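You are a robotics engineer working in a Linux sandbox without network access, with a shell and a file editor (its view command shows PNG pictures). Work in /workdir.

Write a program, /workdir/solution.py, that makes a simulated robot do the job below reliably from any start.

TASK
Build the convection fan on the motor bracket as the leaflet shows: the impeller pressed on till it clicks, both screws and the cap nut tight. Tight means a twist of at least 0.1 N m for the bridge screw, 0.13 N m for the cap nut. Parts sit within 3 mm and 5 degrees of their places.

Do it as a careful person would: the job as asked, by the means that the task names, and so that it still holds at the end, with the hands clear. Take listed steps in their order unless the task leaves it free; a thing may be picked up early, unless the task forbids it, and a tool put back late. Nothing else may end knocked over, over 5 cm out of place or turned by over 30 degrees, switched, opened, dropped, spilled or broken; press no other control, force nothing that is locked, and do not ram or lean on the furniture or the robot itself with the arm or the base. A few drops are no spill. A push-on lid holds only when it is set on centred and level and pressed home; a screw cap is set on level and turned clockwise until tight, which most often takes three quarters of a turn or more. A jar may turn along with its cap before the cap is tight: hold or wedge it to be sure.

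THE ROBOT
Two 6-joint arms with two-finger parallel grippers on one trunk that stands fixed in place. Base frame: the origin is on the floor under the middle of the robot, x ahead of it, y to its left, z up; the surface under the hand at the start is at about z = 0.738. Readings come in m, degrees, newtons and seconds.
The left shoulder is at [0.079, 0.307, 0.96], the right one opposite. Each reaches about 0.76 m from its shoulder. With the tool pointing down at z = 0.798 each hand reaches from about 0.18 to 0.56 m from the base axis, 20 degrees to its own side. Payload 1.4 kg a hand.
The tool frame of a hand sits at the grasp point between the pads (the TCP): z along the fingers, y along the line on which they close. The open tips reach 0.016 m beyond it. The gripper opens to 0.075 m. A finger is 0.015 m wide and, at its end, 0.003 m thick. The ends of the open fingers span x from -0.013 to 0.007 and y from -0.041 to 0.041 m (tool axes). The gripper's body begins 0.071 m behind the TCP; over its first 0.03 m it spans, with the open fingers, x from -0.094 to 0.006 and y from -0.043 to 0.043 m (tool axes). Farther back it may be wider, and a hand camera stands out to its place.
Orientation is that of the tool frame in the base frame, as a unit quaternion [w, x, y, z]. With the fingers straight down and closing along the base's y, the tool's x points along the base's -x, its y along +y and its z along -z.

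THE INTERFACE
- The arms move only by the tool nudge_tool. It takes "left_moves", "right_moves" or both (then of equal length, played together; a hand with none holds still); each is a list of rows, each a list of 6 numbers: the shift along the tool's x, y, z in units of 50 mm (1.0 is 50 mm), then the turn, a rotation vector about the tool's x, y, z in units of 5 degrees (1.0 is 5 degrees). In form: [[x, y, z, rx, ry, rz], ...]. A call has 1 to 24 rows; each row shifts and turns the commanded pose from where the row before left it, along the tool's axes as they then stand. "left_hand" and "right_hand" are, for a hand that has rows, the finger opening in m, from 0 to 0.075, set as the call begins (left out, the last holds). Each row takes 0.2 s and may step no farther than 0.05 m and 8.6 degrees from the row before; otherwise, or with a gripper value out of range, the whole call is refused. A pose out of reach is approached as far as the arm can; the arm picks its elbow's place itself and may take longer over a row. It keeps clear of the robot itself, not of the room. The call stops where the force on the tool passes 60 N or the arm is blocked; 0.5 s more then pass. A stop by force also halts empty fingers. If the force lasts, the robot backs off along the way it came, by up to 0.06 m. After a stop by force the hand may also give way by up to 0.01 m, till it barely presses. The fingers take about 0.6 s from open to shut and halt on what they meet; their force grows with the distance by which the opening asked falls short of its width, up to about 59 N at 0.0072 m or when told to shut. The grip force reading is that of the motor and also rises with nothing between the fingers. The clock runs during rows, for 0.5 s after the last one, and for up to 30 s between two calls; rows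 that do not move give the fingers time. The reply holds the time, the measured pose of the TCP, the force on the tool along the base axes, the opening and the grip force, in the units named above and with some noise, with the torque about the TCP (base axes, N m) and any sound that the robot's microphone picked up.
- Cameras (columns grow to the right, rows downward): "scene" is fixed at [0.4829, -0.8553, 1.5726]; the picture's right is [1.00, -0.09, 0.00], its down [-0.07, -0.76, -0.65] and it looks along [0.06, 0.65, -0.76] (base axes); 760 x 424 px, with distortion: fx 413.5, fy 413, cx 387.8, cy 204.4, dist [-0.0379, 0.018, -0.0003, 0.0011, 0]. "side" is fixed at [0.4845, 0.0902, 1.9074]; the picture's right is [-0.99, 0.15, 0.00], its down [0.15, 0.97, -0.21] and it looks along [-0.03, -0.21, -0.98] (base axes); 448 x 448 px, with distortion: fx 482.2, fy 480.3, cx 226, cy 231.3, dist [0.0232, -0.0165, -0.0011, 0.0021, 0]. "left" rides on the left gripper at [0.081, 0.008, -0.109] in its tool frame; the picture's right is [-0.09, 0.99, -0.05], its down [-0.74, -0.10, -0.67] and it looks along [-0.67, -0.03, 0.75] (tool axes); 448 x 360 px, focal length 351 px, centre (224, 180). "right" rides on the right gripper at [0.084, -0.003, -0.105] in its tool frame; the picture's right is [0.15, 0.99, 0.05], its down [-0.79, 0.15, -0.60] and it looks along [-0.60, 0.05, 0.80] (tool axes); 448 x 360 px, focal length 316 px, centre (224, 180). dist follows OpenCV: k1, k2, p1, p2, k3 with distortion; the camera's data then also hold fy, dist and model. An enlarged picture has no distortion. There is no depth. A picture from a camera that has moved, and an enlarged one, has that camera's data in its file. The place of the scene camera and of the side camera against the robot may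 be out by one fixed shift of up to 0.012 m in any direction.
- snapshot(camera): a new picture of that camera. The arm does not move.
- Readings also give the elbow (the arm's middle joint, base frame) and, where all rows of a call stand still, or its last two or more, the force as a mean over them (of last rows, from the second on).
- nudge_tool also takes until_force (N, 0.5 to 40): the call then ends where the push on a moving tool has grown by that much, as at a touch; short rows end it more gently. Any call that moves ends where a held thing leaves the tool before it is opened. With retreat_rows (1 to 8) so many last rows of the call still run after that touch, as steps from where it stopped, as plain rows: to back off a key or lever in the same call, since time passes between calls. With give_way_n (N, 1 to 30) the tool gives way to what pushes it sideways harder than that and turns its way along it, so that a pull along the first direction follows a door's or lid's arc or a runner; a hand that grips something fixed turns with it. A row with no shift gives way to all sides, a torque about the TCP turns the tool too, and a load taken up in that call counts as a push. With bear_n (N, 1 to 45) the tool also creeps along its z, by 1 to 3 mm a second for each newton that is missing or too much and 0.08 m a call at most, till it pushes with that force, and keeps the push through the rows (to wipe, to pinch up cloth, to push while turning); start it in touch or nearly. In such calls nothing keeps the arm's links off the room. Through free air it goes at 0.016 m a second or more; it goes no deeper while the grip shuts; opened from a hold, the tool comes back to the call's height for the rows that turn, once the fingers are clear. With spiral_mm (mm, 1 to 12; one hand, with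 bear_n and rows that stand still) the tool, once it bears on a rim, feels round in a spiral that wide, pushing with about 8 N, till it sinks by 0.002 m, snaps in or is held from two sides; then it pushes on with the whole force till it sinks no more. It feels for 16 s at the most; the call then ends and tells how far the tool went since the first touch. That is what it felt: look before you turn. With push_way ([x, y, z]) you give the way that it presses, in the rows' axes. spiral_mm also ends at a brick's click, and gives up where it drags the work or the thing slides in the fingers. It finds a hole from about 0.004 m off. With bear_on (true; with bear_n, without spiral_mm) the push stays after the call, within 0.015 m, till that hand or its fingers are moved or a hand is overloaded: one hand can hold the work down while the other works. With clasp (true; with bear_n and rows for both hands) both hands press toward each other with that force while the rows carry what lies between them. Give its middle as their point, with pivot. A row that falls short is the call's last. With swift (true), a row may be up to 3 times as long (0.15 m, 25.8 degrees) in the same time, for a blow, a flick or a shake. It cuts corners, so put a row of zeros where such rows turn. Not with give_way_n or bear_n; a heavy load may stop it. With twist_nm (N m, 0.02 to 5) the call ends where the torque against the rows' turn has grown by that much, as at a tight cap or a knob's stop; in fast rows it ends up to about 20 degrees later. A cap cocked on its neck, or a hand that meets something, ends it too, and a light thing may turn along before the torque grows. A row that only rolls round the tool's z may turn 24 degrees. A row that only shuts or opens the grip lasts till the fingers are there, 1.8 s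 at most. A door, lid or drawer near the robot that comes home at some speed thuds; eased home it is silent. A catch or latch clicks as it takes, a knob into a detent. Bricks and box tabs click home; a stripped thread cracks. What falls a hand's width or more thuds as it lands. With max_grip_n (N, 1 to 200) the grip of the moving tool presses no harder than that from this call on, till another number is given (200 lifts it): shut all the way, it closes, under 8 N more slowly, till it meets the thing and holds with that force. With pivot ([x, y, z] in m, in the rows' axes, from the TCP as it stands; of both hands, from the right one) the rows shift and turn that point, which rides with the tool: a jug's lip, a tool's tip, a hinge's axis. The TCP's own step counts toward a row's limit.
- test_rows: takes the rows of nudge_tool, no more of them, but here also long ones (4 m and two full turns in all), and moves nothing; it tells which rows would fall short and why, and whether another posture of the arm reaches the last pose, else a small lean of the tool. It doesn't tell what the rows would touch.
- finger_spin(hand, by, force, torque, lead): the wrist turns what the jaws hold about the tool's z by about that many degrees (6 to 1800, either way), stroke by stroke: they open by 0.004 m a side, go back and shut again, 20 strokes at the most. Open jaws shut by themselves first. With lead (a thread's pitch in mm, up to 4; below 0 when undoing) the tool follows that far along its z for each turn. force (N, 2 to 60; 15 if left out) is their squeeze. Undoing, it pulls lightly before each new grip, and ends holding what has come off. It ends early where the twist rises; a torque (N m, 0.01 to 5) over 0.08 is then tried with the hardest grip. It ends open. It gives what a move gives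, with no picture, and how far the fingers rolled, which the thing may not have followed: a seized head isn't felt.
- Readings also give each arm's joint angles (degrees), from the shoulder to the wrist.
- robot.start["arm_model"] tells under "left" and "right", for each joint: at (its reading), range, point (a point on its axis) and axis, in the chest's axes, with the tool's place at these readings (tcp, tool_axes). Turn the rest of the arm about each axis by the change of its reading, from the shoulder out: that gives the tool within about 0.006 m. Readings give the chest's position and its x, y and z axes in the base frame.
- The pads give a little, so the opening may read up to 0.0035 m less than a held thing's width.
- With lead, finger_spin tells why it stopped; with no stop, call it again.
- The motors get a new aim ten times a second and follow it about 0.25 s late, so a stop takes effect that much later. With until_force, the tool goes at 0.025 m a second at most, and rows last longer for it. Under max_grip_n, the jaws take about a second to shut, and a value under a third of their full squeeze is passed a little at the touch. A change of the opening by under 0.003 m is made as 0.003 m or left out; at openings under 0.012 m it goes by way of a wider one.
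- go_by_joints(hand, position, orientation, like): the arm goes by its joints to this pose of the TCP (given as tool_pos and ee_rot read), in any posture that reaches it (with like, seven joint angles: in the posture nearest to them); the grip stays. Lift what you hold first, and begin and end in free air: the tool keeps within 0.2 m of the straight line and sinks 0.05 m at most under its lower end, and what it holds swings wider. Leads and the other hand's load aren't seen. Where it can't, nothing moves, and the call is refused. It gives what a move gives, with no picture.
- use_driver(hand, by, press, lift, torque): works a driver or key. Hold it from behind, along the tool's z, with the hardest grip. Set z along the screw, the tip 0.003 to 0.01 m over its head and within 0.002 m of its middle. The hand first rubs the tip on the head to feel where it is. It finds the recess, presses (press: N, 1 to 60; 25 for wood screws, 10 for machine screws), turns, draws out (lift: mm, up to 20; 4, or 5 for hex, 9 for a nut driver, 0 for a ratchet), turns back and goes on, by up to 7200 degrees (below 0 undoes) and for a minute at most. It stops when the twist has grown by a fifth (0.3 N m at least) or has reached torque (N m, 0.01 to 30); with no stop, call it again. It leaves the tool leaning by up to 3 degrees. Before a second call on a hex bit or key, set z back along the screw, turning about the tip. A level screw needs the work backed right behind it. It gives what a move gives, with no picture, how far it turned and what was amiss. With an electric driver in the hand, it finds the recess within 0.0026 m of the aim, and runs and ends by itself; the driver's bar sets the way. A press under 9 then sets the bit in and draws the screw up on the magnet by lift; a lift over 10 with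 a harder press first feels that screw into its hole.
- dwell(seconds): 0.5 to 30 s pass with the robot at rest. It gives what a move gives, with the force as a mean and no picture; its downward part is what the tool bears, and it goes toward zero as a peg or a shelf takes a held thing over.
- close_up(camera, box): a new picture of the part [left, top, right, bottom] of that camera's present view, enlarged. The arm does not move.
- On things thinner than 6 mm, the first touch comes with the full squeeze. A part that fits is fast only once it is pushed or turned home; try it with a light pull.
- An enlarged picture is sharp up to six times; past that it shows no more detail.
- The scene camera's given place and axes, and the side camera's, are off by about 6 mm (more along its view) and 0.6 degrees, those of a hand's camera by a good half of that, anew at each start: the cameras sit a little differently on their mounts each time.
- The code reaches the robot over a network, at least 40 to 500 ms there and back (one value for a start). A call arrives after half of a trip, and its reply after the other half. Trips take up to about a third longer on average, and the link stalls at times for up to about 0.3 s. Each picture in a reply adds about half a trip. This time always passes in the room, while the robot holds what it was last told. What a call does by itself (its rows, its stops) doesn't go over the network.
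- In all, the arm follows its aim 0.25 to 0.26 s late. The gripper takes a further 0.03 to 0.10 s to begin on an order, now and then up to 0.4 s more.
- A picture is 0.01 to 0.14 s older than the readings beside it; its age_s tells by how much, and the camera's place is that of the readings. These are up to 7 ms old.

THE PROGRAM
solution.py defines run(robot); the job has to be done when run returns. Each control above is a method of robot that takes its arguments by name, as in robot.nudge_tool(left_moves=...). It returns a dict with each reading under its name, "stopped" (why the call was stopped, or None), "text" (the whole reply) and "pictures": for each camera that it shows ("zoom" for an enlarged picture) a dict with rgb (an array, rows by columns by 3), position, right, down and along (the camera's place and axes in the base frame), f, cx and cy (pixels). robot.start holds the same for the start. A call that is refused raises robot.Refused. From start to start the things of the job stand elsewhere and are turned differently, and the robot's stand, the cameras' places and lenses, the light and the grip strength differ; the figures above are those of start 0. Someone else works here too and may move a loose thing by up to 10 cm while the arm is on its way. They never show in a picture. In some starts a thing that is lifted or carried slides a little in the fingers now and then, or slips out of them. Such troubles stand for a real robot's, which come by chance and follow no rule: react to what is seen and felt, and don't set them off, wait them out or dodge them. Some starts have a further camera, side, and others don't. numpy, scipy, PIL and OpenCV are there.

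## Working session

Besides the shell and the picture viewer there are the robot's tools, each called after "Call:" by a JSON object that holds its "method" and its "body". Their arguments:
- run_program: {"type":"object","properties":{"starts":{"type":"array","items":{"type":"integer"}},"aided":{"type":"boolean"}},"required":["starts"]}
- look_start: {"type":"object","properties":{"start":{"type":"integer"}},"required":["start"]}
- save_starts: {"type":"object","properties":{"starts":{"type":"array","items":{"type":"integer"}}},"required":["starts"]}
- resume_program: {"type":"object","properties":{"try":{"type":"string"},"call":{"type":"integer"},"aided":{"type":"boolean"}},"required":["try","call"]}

Start 0 reads:
t: 0.0
left_tool_pos: [0.2933, 0.4084, 0.9733]
left_ee_rot: [-0.011, -0.007, 1.0, 0.002]
left_contact_force: [0.5, 0.3, -0.5]
left_wrist_torque: [-0.02, -0.05, 0.0]
left_grip_width: 0.0749
left_grasp_force: 0.0
left_joint angles: [-21.1, 6.6, 0.0, 99.3, 75.2, 90.6, -20.3]
left_elbow: [0.107, 0.3179, 1.222]
right_tool_pos: [0.3373, -0.2454, 1.0043]
right_ee_rot: [-0.002, -0.003, 1.0, 0.006]
right_contact_force: [-0.3, -1.1, 0.1]
right_wrist_torque: [0.02, -0.02, 0.0]
right_grip_width: 0.0749
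right_grasp_force: 0.1
right_joint angles: [9.3, 12.1, 0.0, 85.7, 82.3, 89.3, 9.0]
right_elbow: [0.134, -0.288, 1.2179]
chest position: [-0.0, 0.0002, 0.9599]
chest axes: [[1.0, 0.0, 0.0], [0.0, 1.0, 0.0], [0.0, 0.0, 1.0]]
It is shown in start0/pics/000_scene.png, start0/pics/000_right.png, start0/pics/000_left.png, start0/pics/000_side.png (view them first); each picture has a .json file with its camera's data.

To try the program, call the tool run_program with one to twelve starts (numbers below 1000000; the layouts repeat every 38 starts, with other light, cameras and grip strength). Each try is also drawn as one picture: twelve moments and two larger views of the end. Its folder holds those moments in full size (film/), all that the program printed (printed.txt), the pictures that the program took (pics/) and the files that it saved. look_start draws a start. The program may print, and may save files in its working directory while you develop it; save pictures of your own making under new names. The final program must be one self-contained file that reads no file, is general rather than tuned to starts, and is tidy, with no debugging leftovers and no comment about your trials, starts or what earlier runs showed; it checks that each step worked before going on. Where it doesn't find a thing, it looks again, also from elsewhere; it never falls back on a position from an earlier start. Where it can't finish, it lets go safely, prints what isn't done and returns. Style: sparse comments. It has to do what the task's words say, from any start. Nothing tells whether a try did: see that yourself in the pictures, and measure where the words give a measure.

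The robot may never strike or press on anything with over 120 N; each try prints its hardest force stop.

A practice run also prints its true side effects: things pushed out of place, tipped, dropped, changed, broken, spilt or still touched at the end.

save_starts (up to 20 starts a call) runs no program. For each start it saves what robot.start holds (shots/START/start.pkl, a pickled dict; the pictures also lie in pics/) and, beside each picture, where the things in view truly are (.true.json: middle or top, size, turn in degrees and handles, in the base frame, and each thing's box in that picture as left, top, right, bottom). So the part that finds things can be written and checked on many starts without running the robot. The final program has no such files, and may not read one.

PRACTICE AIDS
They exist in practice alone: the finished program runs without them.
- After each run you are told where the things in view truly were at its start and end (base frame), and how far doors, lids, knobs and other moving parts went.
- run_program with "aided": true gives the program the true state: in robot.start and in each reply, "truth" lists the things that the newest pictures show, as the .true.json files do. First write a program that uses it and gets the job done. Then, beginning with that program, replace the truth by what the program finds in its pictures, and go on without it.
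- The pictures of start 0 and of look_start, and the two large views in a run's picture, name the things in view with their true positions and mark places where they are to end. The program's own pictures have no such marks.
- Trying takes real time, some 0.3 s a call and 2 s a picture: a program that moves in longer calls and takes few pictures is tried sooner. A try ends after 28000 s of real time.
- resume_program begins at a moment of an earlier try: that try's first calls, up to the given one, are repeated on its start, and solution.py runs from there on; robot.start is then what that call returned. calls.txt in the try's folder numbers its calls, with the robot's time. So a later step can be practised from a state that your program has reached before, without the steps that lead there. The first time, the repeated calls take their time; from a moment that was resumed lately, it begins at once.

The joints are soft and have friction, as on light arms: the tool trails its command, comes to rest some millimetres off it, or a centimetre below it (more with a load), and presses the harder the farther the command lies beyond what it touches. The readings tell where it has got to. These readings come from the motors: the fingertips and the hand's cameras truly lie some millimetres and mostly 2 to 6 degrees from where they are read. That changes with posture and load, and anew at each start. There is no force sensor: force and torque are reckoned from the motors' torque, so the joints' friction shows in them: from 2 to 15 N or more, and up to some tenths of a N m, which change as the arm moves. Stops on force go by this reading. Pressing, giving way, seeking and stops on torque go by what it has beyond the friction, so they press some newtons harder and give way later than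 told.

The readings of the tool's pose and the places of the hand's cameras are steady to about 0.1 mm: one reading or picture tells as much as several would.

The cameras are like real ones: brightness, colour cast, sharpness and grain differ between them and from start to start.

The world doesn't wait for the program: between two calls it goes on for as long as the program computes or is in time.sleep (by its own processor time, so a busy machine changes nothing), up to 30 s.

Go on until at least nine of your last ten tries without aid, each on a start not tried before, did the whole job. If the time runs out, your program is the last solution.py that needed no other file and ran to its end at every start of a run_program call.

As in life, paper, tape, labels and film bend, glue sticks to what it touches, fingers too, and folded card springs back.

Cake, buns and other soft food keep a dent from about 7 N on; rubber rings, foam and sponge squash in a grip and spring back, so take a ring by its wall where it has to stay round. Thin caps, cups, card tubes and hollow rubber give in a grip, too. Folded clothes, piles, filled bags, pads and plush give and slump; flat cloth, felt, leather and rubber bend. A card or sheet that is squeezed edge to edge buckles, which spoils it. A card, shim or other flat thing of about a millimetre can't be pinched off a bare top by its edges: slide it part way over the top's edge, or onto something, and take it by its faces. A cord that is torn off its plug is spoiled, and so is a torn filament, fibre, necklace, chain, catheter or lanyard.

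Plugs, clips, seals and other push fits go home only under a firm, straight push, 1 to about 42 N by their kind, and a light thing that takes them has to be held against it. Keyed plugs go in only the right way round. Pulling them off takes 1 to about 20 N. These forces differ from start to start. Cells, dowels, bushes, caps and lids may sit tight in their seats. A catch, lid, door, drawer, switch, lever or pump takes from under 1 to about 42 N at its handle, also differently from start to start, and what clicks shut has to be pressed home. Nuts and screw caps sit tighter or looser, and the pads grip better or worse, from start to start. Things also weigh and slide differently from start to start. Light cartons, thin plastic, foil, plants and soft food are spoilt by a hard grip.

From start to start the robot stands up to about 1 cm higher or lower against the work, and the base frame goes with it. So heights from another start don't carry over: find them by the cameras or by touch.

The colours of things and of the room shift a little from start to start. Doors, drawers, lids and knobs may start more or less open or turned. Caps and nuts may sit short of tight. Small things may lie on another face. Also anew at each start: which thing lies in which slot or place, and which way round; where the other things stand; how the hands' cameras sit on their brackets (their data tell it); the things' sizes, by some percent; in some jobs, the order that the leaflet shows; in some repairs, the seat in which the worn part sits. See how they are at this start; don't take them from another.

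```bash
cd /workdir; ls -laR . | head -50; cat start0/pics/*.json; nproc; free -g; python3 -c "import numpy, scipy, cv2, PIL; print(numpy.__version__, scipy.__version__, cv2.__version__, PIL.__version__)"; pip list 2>/dev/null
```

```text
.:
total 16
drwxr-xr-x  4 agent agent 4096 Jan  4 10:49 .
drwxr-xr-x 22 root  root  4096 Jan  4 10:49 ..
drwxr-xr-x  2 agent agent 4096 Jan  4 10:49 pics
drwxr-xr-x  3 agent agent 4096 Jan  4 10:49 start0

./pics:
total 8
drwxr-xr-x 2 agent agent 4096 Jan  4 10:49 .
drwxr-xr-x 4 agent agent 4096 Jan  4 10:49 ..

./start0:
total 12
drwxr-xr-x 3 agent agent 4096 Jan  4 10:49 .
drwxr-xr-x 4 agent agent 4096 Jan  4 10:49 ..
drwxr-xr-x 2 agent agent 4096 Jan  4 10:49 pics

./start0/pics:
total 1288
drwxr-xr-x 2 agent agent   4096 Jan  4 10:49 .
drwxr-xr-x 3 agent agent   4096 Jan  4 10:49 ..
-rw-r--r-- 1 agent agent    199 Jan  1  1970 000_left.json
-rw-r--r-- 1 agent agent 226253 Jan  1  1970 000_left.png
-rw-r--r-- 1 agent agent    199 Jan  1  1970 000_right.json
-rw-r--r-- 1 agent agent 233843 Jan  1  1970 000_right.png
-rw-r--r-- 1 agent agent    275 Jan  1  1970 000_scene.json
-rw-r--r-- 1 agent agent 471374 Jan  1  1970 000_scene.png
-rw-r--r-- 1 agent agent    276 Jan  1  1970 000_side.json
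-rw-r--r-- 1 agent agent 352132 Jan  1  1970 000_side.png
{"position": [0.2134, 0.4162, 1.0832], "right": [0.0824, 0.9955, 0.0476], "down": [0.7552, -0.0935, 0.6487], "along": [0.6502, -0.0175, -0.7596], "f": 350.6, "cx": 224.0, "cy": 180.0, "age_s": 0.045}{"position": [0.2545, -0.2496, 1.1088], "right": [-0.1569, 0.9869, -0.0374], "down": [0.788, 0.1479, 0.5977], "along": [0.5953, 0.0644, -0.8009], "f": 316.4, "cx": 224.0, "cy": 180.0, "age_s": 0.022}{"position": [0.4829, -0.8553, 1.5726], "right": [0.9955, -0.0945, 0.0], "down": [-0.0717, -0.7556, -0.651], "along": [0.0615, 0.6481, -0.759], "f": 413.5, "cx": 387.8, "cy": 204.4, "fy": 413.0, "dist": [-0.0379, 0.018, -0.0003, 0.0011, 0], "model": "radial", "age_s": 0.096}{"position": [0.4845, 0.0902, 1.9074], "right": [-0.9884, 0.152, 0.0], "down": [0.1487, 0.9668, -0.2079], "along": [-0.0316, -0.2054, -0.9782], "f": 482.2, "cx": 226.0, "cy": 231.3, "fy": 480.3, "dist": [0.0232, -0.0165, -0.0011, 0.0021, 0], "model": "radial", "age_s": 0.101}2
               total        used        free      shared  buff/cache   available
Mem:               3           0           3           0           0           3
Swap:              0           0           0
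2.3.5 1.16.1 4.12.0 12.3.0
```

View /workdir/start0/pics/000_scene.png

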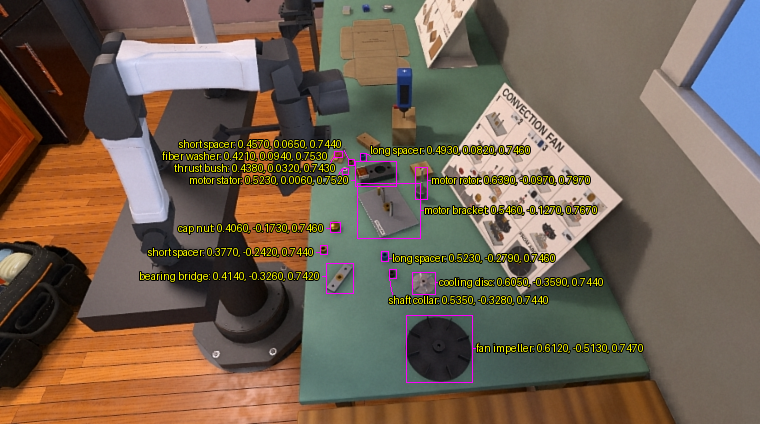

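View /workdir/start0/pics/000_right.png

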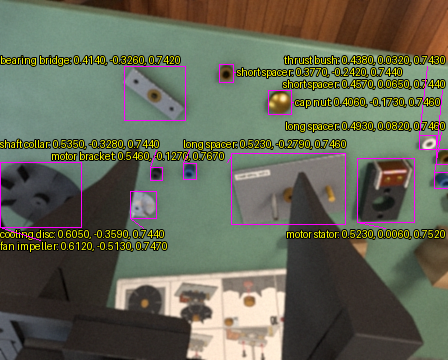

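View /workdir/start0/pics/000_left.png

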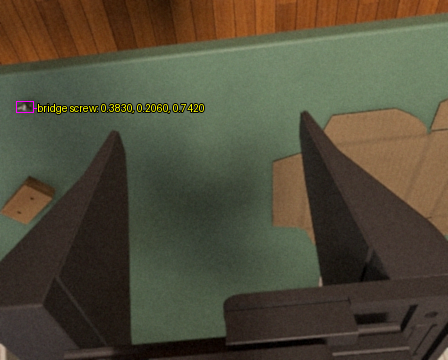

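View /workdir/start0/pics/000_side.png

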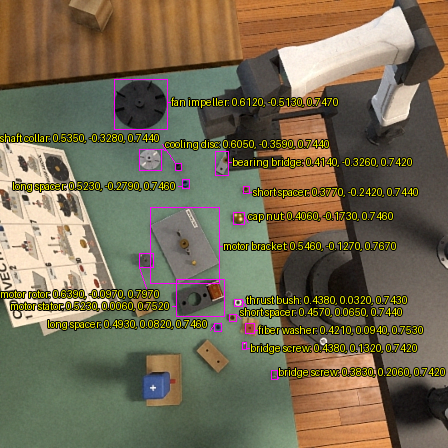

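```bash
cd /workdir; cat > solution.py <<'EOF'
import numpy as np, pickle
from PIL import Image
def run(robot):
    s = robot.start
    for k,v in s.items():
        if k!='pictures': print(k, repr(v))
    for n,p in s['pictures'].items():
        print(n, {k:v for k,v in p.items() if k!='rgb'})
    def cu(cam, box, name):
        r = robot.close_up(camera=cam, box=box)
        p = r['pictures']['zoom']
        print(name, p['rgb'].shape, {k:v for k,v in p.items() if k!='rgb'})
        print(r['text'])
        Image.fromarray(p['rgb']).save(name+'.png')
    cu('scene',[435,75,630,300],'leaf')
    cu('scene',[440,80,560,180],'leaf1')
    cu('scene',[500,130,625,230],'leaf2')
    cu('scene',[450,160,570,250],'leaf3')
    cu('scene',[480,200,600,295],'leaf4')
    cu('scene',[320,130,445,245],'parts1')
    cu('scene',[315,215,445,305],'parts2')
    cu('scene',[380,260,490,390],'parts3')
    cu('scene',[340,55,450,160],'parts4')
    cu('side',[130,200,260,340],'side1')
    cu('side',[130,300,290,420],'side2')
    cu('side',[100,70,260,230],'side3')
    cu('side',[0,140,130,330],'side4')
EOF
```

```text
(no output)
```

Call:
{"method": "run_program", "body": {"starts": [0], "aided": true}}

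```text
start 0: the program ran to its end; ended at 7 s after 13 calls; force stops 0; side effects: none; picture: runs/001_start0/film.png
truly, at the start (base frame, m): motor bracket middle [0.546, -0.127, 0.767], turned -72.0 degrees; long spacer middle [0.493, 0.082, 0.746], turned 104.0 degrees; short spacer middle [0.377, -0.242, 0.744], turned 11.0 degrees; long spacer middle [0.523, -0.279, 0.746], turned 89.0 degrees; short spacer middle [0.457, 0.065, 0.744], turned 1.0 degrees; motor rotor middle [0.639, -0.097, 0.797], turned -1.0 degrees; motor stator middle [0.523, 0.006, 0.752], turned -168.0 degrees; thrust bush middle [0.438, 0.032, 0.743], turned -1.0 degrees; bearing bridge middle [0.414, -0.326, 0.742], turned 54.0 degrees; cooling disc middle [0.605, -0.359, 0.744], turned -142.0 degrees; shaft collar middle [0.535, -0.328, 0.744], turned 39.0 degrees; fiber washer middle [0.421, 0.094, 0.753], turned 72.0 degrees; bridge screw middle [0.383, 0.206, 0.742], turned 58.0 degrees; bridge screw middle [0.438, 0.132, 0.742], turned 173.0 degrees; fan impeller middle [0.612, -0.513, 0.747], turned -79.0 degrees; cap nut middle [0.406, -0.173, 0.746], turned 96.0 degrees
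truly, at the end (base frame, m): motor bracket middle [0.546, -0.127, 0.767], turned -72.0 degrees; long spacer middle [0.493, 0.082, 0.746], turned 104.0 degrees; short spacer middle [0.377, -0.242, 0.744], turned 11.0 degrees; long spacer middle [0.523, -0.279, 0.746], turned 89.0 degrees; short spacer middle [0.457, 0.065, 0.744], turned 1.0 degrees; motor rotor middle [0.639, -0.097, 0.797], turned -1.0 degrees; motor stator middle [0.523, 0.006, 0.752], turned -168.0 degrees; thrust bush middle [0.438, 0.032, 0.743], turned -1.0 degrees; bearing bridge middle [0.414, -0.326, 0.742], turned 54.0 degrees; cooling disc middle [0.605, -0.359, 0.744], turned -142.0 degrees; shaft collar middle [0.535, -0.328, 0.744], turned 39.0 degrees; fiber washer middle [0.421, 0.094, 0.753], turned 72.0 degrees; bridge screw middle [0.383, 0.206, 0.742], turned 58.0 degrees; bridge screw middle [0.438, 0.132, 0.742], turned 173.0 degrees; fan impeller middle [0.612, -0.513, 0.747], turned -79.0 degrees; cap nut middle [0.406, -0.173, 0.746], turned 96.0 degrees
 'cy': 19.1, 'age_s': 0.051}
4.39 times; it has an f, cx and cy of its own
parts1 (422, 760, 3) {'position': array([ 0.4829, -0.8553,  1.5726]), 'right': array([ 0.9955, -0.0945,  0.    ]), 'down': array([-0.0717, -0.7556, -0.651 ]), 'along': array([ 0.0615,  0.6481, -0.759 ]), 'f': 1510.6, 'cx': 399.5, 'cy': 272.7, 'age_s': 0.065}
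3.65 times; it has an f, cx and cy of its own
parts2 (422, 760, 3) {'position': array([ 0.4829, -0.8553,  1.5726]), 'right': array([ 0.9955, -0.0945,  0.    ]), 'down': array([-0.0717, -0.7556, -0.651 ]), 'along': array([ 0.0615,  0.6481, -0.759 ]), 'f': 1925.4, 'cx': 416.6, 'cy': -49.6, 'age_s': 0.043}
4.66 times; it has an f, cx and cy of its own
parts3 (422, 760, 3) {'position': array([ 0.4829, -0.8553,  1.5726]), 'right': array([ 0.9955, -0.0945,  0.    ]), 'down': array([-0.0717, -0.7556, -0.651 ]), 'along': array([ 0.0615,  0.6481, -0.759 ]), 'f': 1322.8, 'cx': 228.0, 'cy': -178.4, 'age_s': 0.098}
3.20 times; it has an f, cx and cy of its own
parts4 (422, 760, 3) {'position': array([ 0.4829, -0.8553,  1.5726]), 'right': array([ 0.9955, -0.0945,  0.    ]), 'down': array([-0.0717, -0.7556, -0.651 ]), 'along': array([ 0.0615,  0.6481, -0.759 ]), 'f': 1646.3, 'cx': 351.4, 'cy': 598.6, 'age_s': 0.076}
3.98 times; it has an f, cx and cy of its own
side1 (448, 448, 3) {'position': array([0.4845, 0.0902, 1.9074]), 'right': array([-0.9884,  0.152 ,  0.    ]), 'down': array([ 0.1487,  0.9668, -0.2079]), 'along': array([-0.0316, -0.2054, -0.9782]), 'f': 1536.6, 'cx': 322.7, 'cy': 100.1, 'age_s': 0.079}
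3.19 times; it has an f, cx and cy of its own
side2 (448, 448, 3) {'position': array([0.4845, 0.0902, 1.9074]), 'right': array([-0.9884,  0.152 ,  0.    ]), 'down': array([ 0.1487,  0.9668, -0.2079]), 'along': array([-0.0316, -0.2054, -0.9782]), 'f': 1351.0, 'cx': 268.9, 'cy': -137.6, 'age_s': 0.053}
2.80 times; it has an f, cx and cy of its own
side3 (448, 448, 3) {'position': array([0.4845, 0.0902, 1.9074]), 'right': array([-0.9884,  0.152 ,  0.    ]), 'down': array([ 0.1487,  0.9668, -0.2079]), 'along': array([-0.0316, -0.2054, -0.9782]), 'f': 1349.0, 'cx': 352.5, 'cy': 451.3, 'age_s': 0.105}
2.80 times; it has an f, cx and cy of its own
side4 (448, 448, 3) {'position': array([0.4845, 0.0902, 1.9074]), 'right': array([-0.9884,  0.152 ,  0.    ]), 'down': array([ 0.1487,  0.9668, -0.2079]), 'along': array([-0.0316, -0.2054, -0.9782]), 'f': 1133.8, 'cx': 543.4, 'cy': 214.9, 'age_s': 0.09}
2.35 times; it has an f, cx and cy of its own
```

Call:
{"method": "save_starts", "body": {"starts": [0,1,2,3,4,5,6,7,8,9,10,11,12,13,14,15,16,17,18,19]}}

```text
shots/0: start.pkl, pics/000_scene.true.json, pics/000_right.true.json, pics/000_left.true.json, pics/000_side.true.json
shots/1: start.pkl, pics/000_scene.true.json, pics/000_right.true.json, pics/000_left.true.json, pics/000_side.true.json
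shots/2: start.pkl, pics/000_scene.true.json, pics/000_right.true.json, pics/000_left.true.json, pics/000_side.true.json
shots/3: start.pkl, pics/000_scene.true.json, pics/000_right.true.json, pics/000_left.true.json, pics/000_side.true.json
shots/4: start.pkl, pics/000_scene.true.json, pics/000_right.true.json, pics/000_left.true.json, pics/000_side.true.json
shots/5: start.pkl, pics/000_scene.true.json, pics/000_right.true.json, pics/000_left.true.json, pics/000_side.true.json
shots/6: start.pkl, pics/000_scene.true.json, pics/000_right.true.json, pics/000_left.true.json, pics/000_side.true.json
shots/7: start.pkl, pics/000_scene.true.json, pics/000_right.true.json, pics/000_left.true.json, pics/000_side.true.json
shots/8: start.pkl, pics/000_scene.true.json, pics/000_right.true.json, pics/000_left.true.json, pics/000_side.true.json
shots/9: start.pkl, pics/000_scene.true.json, pics/000_right.true.json, pics/000_left.true.json, pics/000_side.true.json
shots/10: start.pkl, pics/000_scene.true.json, pics/000_right.true.json, pics/000_left.true.json, pics/000_side.true.json
shots/11: start.pkl, pics/000_scene.true.json, pics/000_right.true.json, pics/000_left.true.json, pics/000_side.true.json
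shots/12: start.pkl, pics/000_scene.true.json, pics/000_right.true.json, pics/000_left.true.json, pics/000_side.true.json
shots/13: start.pkl, pics/000_scene.true.json, pics/000_right.true.json, pics/000_left.true.json, pics/000_side.true.json
shots/14: start.pkl, pics/000_scene.true.json, pics/000_right.true.json, pics/000_left.true.json, pics/000_side.true.json
shots/15: start.pkl, pics/000_scene.true.json, pics/000_right.true.json, pics/000_left.true.json, pics/000_side.true.json
shots/16: start.pkl, pics/000_scene.true.json, pics/000_right.true.json, pics/000_left.true.json, pics/000_side.true.json
shots/17: start.pkl, pics/000_scene.true.json, pics/000_right.true.json, pics/000_left.true.json, pics/000_side.true.json
shots/18: start.pkl, pics/000_scene.true.json, pics/000_right.true.json, pics/000_left.true.json, pics/000_side.true.json
shots/19: start.pkl, pics/000_scene.true.json, pics/000_right.true.json, pics/000_left.true.json, pics/000_side.true.json
```

```bash
cd /workdir; ls -R runs/001_start0 | head -80; cat runs/001_start0/printed.txt | head -60; cat runs/001_start0/calls.txt; cat shots/0/pics/000_side.true.json; ls shots/0/pics
```

```text
runs/001_start0:
calls.txt
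film
film.png
leaf.png
leaf1.png
leaf2.png
leaf3.png
leaf4.png
parts1.png
parts2.png
parts3.png
parts4.png
pics
printed.txt
side1.png
side2.png
side3.png
side4.png
solution.py

runs/001_start0/film:
00_0s.png
01_0s.png
02_0s.png
03_5s.png
04_5s.png
05_5s.png
06_5s.png
07_5s.png
08_5s.png
09_7s.png
10_7s.png
11_7s.png

runs/001_start0/pics:
000_left.json
000_left.png
000_right.json
000_right.png
000_scene.json
000_scene.png
000_side.json
000_side.png
001_zoom.json
001_zoom.png
002_zoom.json
002_zoom.png
003_zoom.json
003_zoom.png
004_zoom.json
004_zoom.png
005_zoom.json
005_zoom.png
006_zoom.json
006_zoom.png
007_zoom.json
007_zoom.png
008_zoom.json
008_zoom.png
009_zoom.json
009_zoom.png
010_zoom.json
010_zoom.png
012_zoom.json
012_zoom.png
013_zoom.json
013_zoom.png
014_zoom.json
014_zoom.png
stopped None
text 't: 0.0\nleft_tool_pos: [0.2933, 0.4084, 0.9733]\nleft_ee_rot: [-0.011, -0.007, 1.0, 0.002]\nleft_contact_force: [0.5, 0.3, -0.5]\nleft_wrist_torque: [-0.02, -0.05, 0.0]\nleft_grip_width: 0.0749\nleft_grasp_force: 0.0\nleft_joint angles: [-21.1, 6.6, 0.0, 99.3, 75.2, 90.6, -20.3]\nleft_elbow: [0.107, 0.3179, 1.222]\nright_tool_pos: [0.3373, -0.2454, 1.0043]\nright_ee_rot: [-0.002, -0.003, 1.0, 0.006]\nright_contact_force: [-0.3, -1.1, 0.1]\nright_wrist_torque: [0.02, -0.02, 0.0]\nright_grip_width: 0.0749\nright_grasp_force: 0.1\nright_joint angles: [9.3, 12.1, 0.0, 85.7, 82.3, 89.3, 9.0]\nright_elbow: [0.134, -0.288, 1.2179]\nchest position: [-0.0, 0.0002, 0.9599]\nchest axes: [[1.0, 0.0, 0.0], [0.0, 1.0, 0.0], [0.0, 0.0, 1.0]]'
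t 0.0
left_tool_pos [0.2933, 0.4084, 0.9733]
left_ee_rot [-0.011, -0.007, 1.0, 0.002]
left_contact_force [0.5, 0.3, -0.5]
left_wrist_torque [-0.02, -0.05, 0.0]
left_grip_width 0.0749
left_grasp_force 0.0
left_joint angles [-21.1, 6.6, 0.0, 99.3, 75.2, 90.6, -20.3]
left_elbow [0.107, 0.3179, 1.222]
right_tool_pos [0.3373, -0.2454, 1.0043]
right_ee_rot [-0.002, -0.003, 1.0, 0.006]
right_contact_force [-0.3, -1.1, 0.1]
right_wrist_torque [0.02, -0.02, 0.0]
right_grip_width 0.0749
right_grasp_force 0.1
right_joint angles [9.3, 12.1, 0.0, 85.7, 82.3, 89.3, 9.0]
right_elbow [0.134, -0.288, 1.2179]
chest position [-0.0, 0.0002, 0.9599]
chest axes [[1.0, 0.0, 0.0], [0.0, 1.0, 0.0], [0.0, 0.0, 1.0]]
truth [{'name': 'motor bracket', 'centre': [0.546, -0.127, 0.767], 'size': [0.16, 0.11, 0.058], 'yaw': -72.0, 'tilt': 0, 'foot_top_z': [0.738, 0.796]}, {'name': 'long spacer', 'centre': [0.493, 0.082, 0.746], 'size': [0.016, 0.016, 0.016], 'yaw': 104.0, 'tilt': 0, 'foot_top_z': [0.738, 0.754]}, {'name': 'short spacer', 'centre': [0.377, -0.242, 0.744], 'size': [0.016, 0.016, 0.012], 'yaw': 11.0, 'tilt': 0, 'foot_top_z': [0.738, 0.75]}, {'name': 'long spacer', 'centre': [0.523, -0.279, 0.746], 'size': [0.016, 0.016, 0.016], 'yaw': 89.0, 'tilt': 0, 'foot_top_z': [0.738, 0.754]}, {'name': 'short spacer', 'centre': [0.457, 0.065, 0.744], 'size': [0.016, 0.016, 0.012], 'yaw': 1.0, 'tilt': 0, 'foot_top_z': [0.738, 0.75]}, {'name': 'motor rotor', 'centre': [0.639, -0.097, 0.797], 'size': [0.03, 0.03, 0.119], 'yaw': -1.0, 'tilt': 0, 'foot_top_z': [0.738, 0.857]}, {'name': 'motor stator', 'centre': [0.523, 0.006, 0.752], 'size': [0.104, 0.054, 0.029], 'yaw': -168.0, 'tilt': 0, 'foot_top_z': [0.738, 0.767]}, {'name': 'thrust bush', 'centre': [0.438, 0.032, 0.743], 'size': [0.016, 0.016, 0.01],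 'yaw': -1.0, 'tilt': 0, 'foot_top_z': [0.738, 0.748]}, {'name': 'bearing bridge', 'centre': [0.414, -0.326, 0.742], 'size': [0.074, 0.022, 0.009], 'yaw': 54.0, 'tilt': 0, 'foot_top_z': [0.738, 0.747]}, {'name': 'cooling disc', 'centre': [0.605, -0.359, 0.744], 'size': [0.054, 0.054, 0.012], 'yaw': -142.0, 'tilt': 0, 'foot_top_z': [0.738, 0.75]}, {'name': 'shaft collar', 'centre': [0.535, -0.328, 0.744], 'size': [0.016, 0.016, 0.012], 'yaw': 39.0, 'tilt': 0, 'foot_top_z': [0.738, 0.75]}, {'name': 'fiber washer', 'centre': [0.421, 0.094, 0.753], 'size': [0.022, 0.022, 0.004], 'yaw': 72.0, 'tilt': 0, 'foot_top_z': [0.751, 0.755]}, {'name': 'bridge screw', 'centre': [0.383, 0.206, 0.742], 'size': [0.011, 0.011, 0.016], 'yaw': 58.0, 'tilt': 76, 'foot_top_z': [0.733, 0.75]}, {'name': 'bridge screw', 'centre': [0.438, 0.132, 0.742], 'size': [0.011, 0.011, 0.016], 'yaw': 173.0, 'tilt': 76, 'foot_top_z': [0.732, 0.751]}, {'name': 'fan impeller', 'centre': [0.612, -0.513, 0.747], 'size': [0.136, 0.136, 0.018], 'yaw': -79.0, 'tilt': 0, 'foot_top_z': [0.738, 0.756]}, {'name': 'cap nut', 'centre': [0.406, -0.173, 0.746], 'size': [0.027, 0.027, 0.017], 'yaw': 96.0, 'tilt': 0, 'foot_top_z': [0.738, 0.755]}]
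arm_model {'left': {'at': [-21.13, 6.64, 0.01, 99.29, 75.16, 90.64, -20.31], 'range': [[-148.0, 173.0], [-88.0, 118.0], [0.0, 0.0], [2.0, 175.0], [-88.0, 88.0], [2.0, 178.0], [-118.0, 118.0]], 'point': [[0.06, 0.3, -0.0409], [0.0787, 0.3072, 0.0], [0.0787, 0.3072, 0.0], [0.1071, 0.3182, 0.2622], [0.3423, 0.409, 0.2527], [0.3778, 0.4228, 0.1779], [0.3402, 0.4087, 0.1434]], 'axis': [[0.0, 0.0, -1.0], [-0.3604, 0.9328, 0.0], [0.0, 0.0, 0.0], [-0.3604, 0.9328, 0.0], [-0.3604, 0.9328, 0.0], [0.9326, 0.3603, -0.019], [0.0218, -0.0036, 0.9998]], 'slides': [False, False, False, False, False, False, False], 'tcp': [0.2933, 0.4085, 0.0134], 'tool_axes': [[-0.9997, -0.0142, 0.0217], [-0.0141, 0.9999, 0.0039], [-0.0218, 0.0036, -0.9998]]}, 'right': {'at': [9.32, 12.09, 0.0, 85.66, 82.31, 89.3, 9.01], 'range': [[-148.0, 173.0], [-88.0, 118.0], [0.0, 0.0], [2.0, 175.0], [-88.0, 88.0], [2.0, 178.0], [-118.0, 118.0]], 'point': [[0.06, -0.3, -0.0409], [0.0797, -0.2967, 0.0], [0.0797, -0.2967, 0.0], [0.1343, -0.2878, 0.2581], [0.3818, -0.2471, 0.2846], [0.4207, -0.2408, 0.2105], [0.3817, -0.2468, 0.1753]], 'axis': [[0.0, 0.0, 1.0], [-0.162, 0.9868, 0.0], [0.0, 0.0, 0.0], [-0.162, 0.9868, 0.0], [-0.162, 0.9868, 0.0], [-0.9868, -0.162, 0.0011], [-0.003, 0.0118, -0.9999]], 'slides': [False, False, False, False, False, False, False], 'tcp': [0.3373, -0.2454, 0.0444], 'tool_axes': [[-1.0, -0.0054, 0.003], [-0.0054, 0.9999, 0.0118], [-0.003, 0.0118, -0.9999]]}}
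scene {'position': array([ 0.4829, -0.8553,  1.5726]), 'right': array([ 0.9955, -0.0945,  0.    ]), 'down': array([-0.0717, -0.7556, -0.651 ]), 'along': array([ 0.0615,  0.6481, -0.759 ]), 'f': 413.5, 'cx': 387.8, 'cy': 204.4, 'fy': 413.0, 'dist': array([-0.0379,  0.018 , -0.0003,  0.0011,  0.    ]), 'model': 'radial', 'age_s': 0.096}
right {'position': array([ 0.2545, -0.2496,  1.1088]), 'right': array([-0.1569,  0.9869, -0.0374]), 'down': array([0.788 , 0.1479, 0.5977]), 'along': array([ 0.5953,  0.0644, -0.8009]), 'f': 316.4, 'cx': 224.0, 'cy': 180.0, 'age_s': 0.022}
left {'position': array([0.2134, 0.4162, 1.0832]), 'right': array([0.0824, 0.9955, 0.0476]), 'down': array([ 0.7552, -0.0935,  0.6487]), 'along': array([ 0.6502, -0.0175, -0.7596]), 'f': 350.6, 'cx': 224.0, 'cy': 180.0, 'age_s': 0.045}
side {'position': array([0.4845, 0.0902, 1.9074]), 'right': array([-0.9884,  0.152 ,  0.    ]), 'down': array([ 0.1487,  0.9668, -0.2079]), 'along': array([-0.0316, -0.2054, -0.9782]), 'f': 482.2, 'cx': 226.0, 'cy': 231.3, 'fy': 480.3, 'dist': array([ 0.0232, -0.0165, -0.0011,  0.0021,  0.    ]), 'model': 'radial', 'age_s': 0.101}
leaf (422, 760, 3) {'position': array([ 0.4829, -0.8553,  1.5726]), 'right': array([ 0.9955, -0.0945,  0.    ]), 'down': array([-0.0717, -0.7556, -0.651 ]), 'along': array([ 0.0615,  0.6481, -0.759 ]), 'f': 764.6, 'cx': 109.7, 'cy': 242.3, 'age_s': 0.065}
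1.85 times; it has an f, cx and cy of its own
leaf1 (422, 760, 3) {'position': array([ 0.4829, -0.8553,  1.5726]), 'right': array([ 0.9955, -0.0945,  0.    ]), 'down': array([-0.0717, -0.7556, -0.651 ]), 'along': array([ 0.0615,  0.6481, -0.759 ]), 'f': 1724.5, 'cx': -90.6, 'cy': 523.3, 'age_s': 0.09}
4.17 times; it has an f, cx and cy of its own
leaf2 (422, 760, 3) {'position': array([ 0.4829, -0.8553,  1.5726]), 'right': array([ 0.9955, -0.0945,  0.    ]), 'down': array([-0.0717, -0.7556, -0.651 ]), 'along': array([ 0.0615,  0.6481, -0.759 ]), 'f': 1724.5, 'cx': -353.9, 'cy': 313.5, 'age_s': 0.048}
4.17 times; it has an f, cx and cy of its own
leaf3 (422, 760, 3) {'position': array([ 0.4829, -0.8553,  1.5726]), 'right': array([ 0.9955, -0.0945,  0.    ]), 'down': array([-0.0717, -0.7556, -0.651 ]), 'along': array([ 0.0615,  0.6481, -0.759 ]), 'f': 1923.6, 'cx': -191.1, 'cy': 207.7, 'age_s': 0.073}
4.65 times; it has an f, cx and cy of its own
leaf4 (422, 760, 3) {'position': array([ 0.4829, -0.8553,  1.5726]), 'right': array([ 0.9955, -0.0945,  0.    ]), 'down': array([-0.0717, -0.7556, -0.651 ]), 'along': array([ 0.0615,  0.6481, -0.759 ]), 'f': 1815.4, 'cx': -292.6, 'cy': 19.1, 'age_s': 0.051}
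4.39 times; it has an f, cx and cy of its own
parts1 (422, 760, 3) {'position': array([ 0.4829, -0.8553,  1.5726]), 'right': array([ 0.9955, -0.0945,  0.    ]), 'down': array([-0.0717, -0.7556, -0.651 ]), 'along': array([ 0.0615,  0.6481, -0.759 ]), 'f': 1510.6, 'cx': 399.5, 'cy': 272.7, 'age_s': 0.065}
3.65 times; it has an f, cx and cy of its own
parts2 (422, 760, 3) {'position': array([ 0.4829, -0.8553,  1.5726]), 'right': array([ 0.9955, -0.0945,  0.    ]), 'down': array([-0.0717, -0.7556, -0.651 ]), 'along': array([ 0.0615,  0.6481, -0.759 ]), 'f': 1925.4, 'cx': 416.6, 'cy': -49.6, 'age_s': 0.043}
4.66 times; it has an f, cx and cy of its own
parts3 (422, 760, 3) {'position': array([ 0.4829, -0.8553,  1.5726]), 'right': array([ 0.9955, -0.0945,  0.    ]), 'down': array([-0.0717, -0.7556, -0.651 ]), 'along': array([ 0.0615,  0.6481, -0.759 ]), 'f': 1322.8, 'cx': 228.0, 'cy': -178.4, 'age_s': 0.098}
3.20 times; it has an f, cx and cy of its own
parts4 (422, 760, 3) {'position': array([ 0.4829, -0.8553,  1.5726]), 'right': array([ 0.9955, -0.0945,  0.    ]), 'down': array([-0.0717, -0.7556, -0.651 ]), 'along': array([ 0.0615,  0.6481, -0.759 ]), 'f': 1646.3, 'cx': 351.4, 'cy': 598.6, 'age_s': 0.076}
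3.98 times; it has an f, cx and cy of its own
side1 (448, 448, 3) {'position': array([0.4845, 0.0902, 1.9074]), 'right': array([-0.9884,  0.152 ,  0.    ]), 'down': array([ 0.1487,  0.9668, -0.2079]), 'along': array([-0.0316, -0.2054, -0.9782]), 'f': 1536.6, 'cx': 322.7, 'cy': 100.1, 'age_s': 0.079}
3.19 times; it has an f, cx and cy of its own
side2 (448, 448, 3) {'position': array([0.4845, 0.0902, 1.9074]), 'right': array([-0.9884,  0.152 ,  0.    ]), 'down': array([ 0.1487,  0.9668, -0.2079]), 'along': array([-0.0316, -0.2054, -0.9782]), 'f': 1351.0, 'cx': 268.9, 'cy': -137.6, 'age_s': 0.053}
2.80 times; it has an f, cx and cy of its own
side3 (448, 448, 3) {'position': array([0.4845, 0.0902, 1.9074]), 'right': array([-0.9884,  0.152 ,  0.    ]), 'down': array([ 0.1487,  0.9668, -0.2079]), 'along': array([-0.0316, -0.2054, -0.9782]), 'f': 1349.0, 'cx': 352.5, 'cy': 451.3, 'age_s': 0.105}
2.80 times; it has an f, cx and cy of its own
side4 (448, 448, 3) {'position': array([0.4845, 0.0902, 1.9074]), 'right': array([-0.9884,  0.152 ,  0.    ]), 'down': array([ 0.1487,  0.9668, -0.2079]), 'along': array([-0.0316, -0.2054, -0.9782]), 'f': 1133.8, 'cx': 543.4, 'cy': 214.9, 'age_s': 0.09}
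2.35 times; it has an f, cx and cy of its own
1 0.2 s close_up
2 0.7 s close_up
3 1.3 s close_up
4 1.9 s close_up
5 2.4 s close_up
6 3.0 s close_up
7 3.6 s close_up
8 4.2 s close_up
9 4.7 s close_up
10 5.3 s close_up
11 5.8 s close_up
12 6.4 s close_up
13 6.9 s close_up
{"time_s": 0.0, "things": [{"name": "motor bracket", "centre": [0.546, -0.127, 0.767], "size": [0.16, 0.11, 0.058], "yaw": -72.0, "tilt": 0, "foot_top_z": [0.738, 0.796], "box": [150, 207, 219, 283]}, {"name": "long spacer", "centre": [0.493, 0.082, 0.746], "size": [0.016, 0.016, 0.016], "yaw": 104.0, "tilt": 0, "foot_top_z": [0.738, 0.754], "box": [214, 323, 221, 331]}, {"name": "short spacer", "centre": [0.377, -0.242, 0.744], "size": [0.016, 0.016, 0.012], "yaw": 11.0, "tilt": 0, "foot_top_z": [0.738, 0.75], "box": [243, 186, 249, 193]}, {"name": "long spacer", "centre": [0.523, -0.279, 0.746], "size": [0.016, 0.016, 0.016], "yaw": 89.0, "tilt": 0, "foot_top_z": [0.738, 0.754], "box": [182, 179, 189, 188]}, {"name": "short spacer", "centre": [0.457, 0.065, 0.744], "size": [0.016, 0.016, 0.012], "yaw": 1.0, "tilt": 0, "foot_top_z": [0.738, 0.75], "box": [229, 314, 236, 321]}, {"name": "motor rotor", "centre": [0.639, -0.097, 0.797], "size": [0.03, 0.03, 0.119], "yaw": -1.0, "tilt": 0, "foot_top_z": [0.738, 0.857], "box": [139, 253, 153, 267]}, {"name": "motor stator", "centre": [0.523, 0.006, 0.752], "size": [0.104, 0.054, 0.029], "yaw": -168.0, "tilt": 0, "foot_top_z": [0.738, 0.767], "box": [176, 279, 224, 316]}, {"name": "thrust bush", "centre": [0.438, 0.032, 0.743], "size": [0.016, 0.016, 0.01], "yaw": -1.0, "tilt": 0, "foot_top_z": [0.738, 0.748], "box": [234, 299, 242, 306]}, {"name": "bearing bridge", "centre": [0.414, -0.326, 0.742], "size": [0.074, 0.022, 0.009], "yaw": 54.0, "tilt": 0, "foot_top_z":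 [0.738, 0.747], "box": [215, 151, 228, 175]}, {"name": "cooling disc", "centre": [0.605, -0.359, 0.744], "size": [0.054, 0.054, 0.012], "yaw": -142.0, "tilt": 0, "foot_top_z": [0.738, 0.75], "box": [139, 149, 161, 170]}, {"name": "shaft collar", "centre": [0.535, -0.328, 0.744], "size": [0.016, 0.016, 0.012], "yaw": 39.0, "tilt": 0, "foot_top_z": [0.738, 0.75], "box": [175, 163, 181, 170]}, {"name": "fiber washer", "centre": [0.421, 0.094, 0.753], "size": [0.022, 0.022, 0.004], "yaw": 72.0, "tilt": 0, "foot_top_z": [0.751, 0.755], "box": [245, 323, 254, 333]}, {"name": "bridge screw", "centre": [0.383, 0.206, 0.742], "size": [0.011, 0.011, 0.016], "yaw": 58.0, "tilt": 76, "foot_top_z": [0.733, 0.75], "box": [271, 370, 277, 379]}, {"name": "bridge screw", "centre": [0.438, 0.132, 0.742], "size": [0.011, 0.011, 0.016], "yaw": 173.0, "tilt": 76, "foot_top_z": [0.732, 0.751], "box": [242, 342, 246, 349]}, {"name": "fan impeller", "centre": [0.612, -0.513, 0.747], "size": [0.136, 0.136, 0.018], "yaw": -79.0, "tilt": 0, "foot_top_z": [0.738, 0.756], "box": [114, 79, 167, 129]}, {"name": "cap nut", "centre": [0.406, -0.173, 0.746], "size": [0.027, 0.027, 0.017], "yaw": 96.0, "tilt": 0, "foot_top_z": [0.738, 0.755], "box": [233, 212, 244, 224]}]}000_left.json
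000_left.png
000_left.true.json
000_right.json
000_right.png
000_right.true.json
000_scene.json
000_scene.png
000_scene.true.json
000_side.json
000_side.png
000_side.true.json
```

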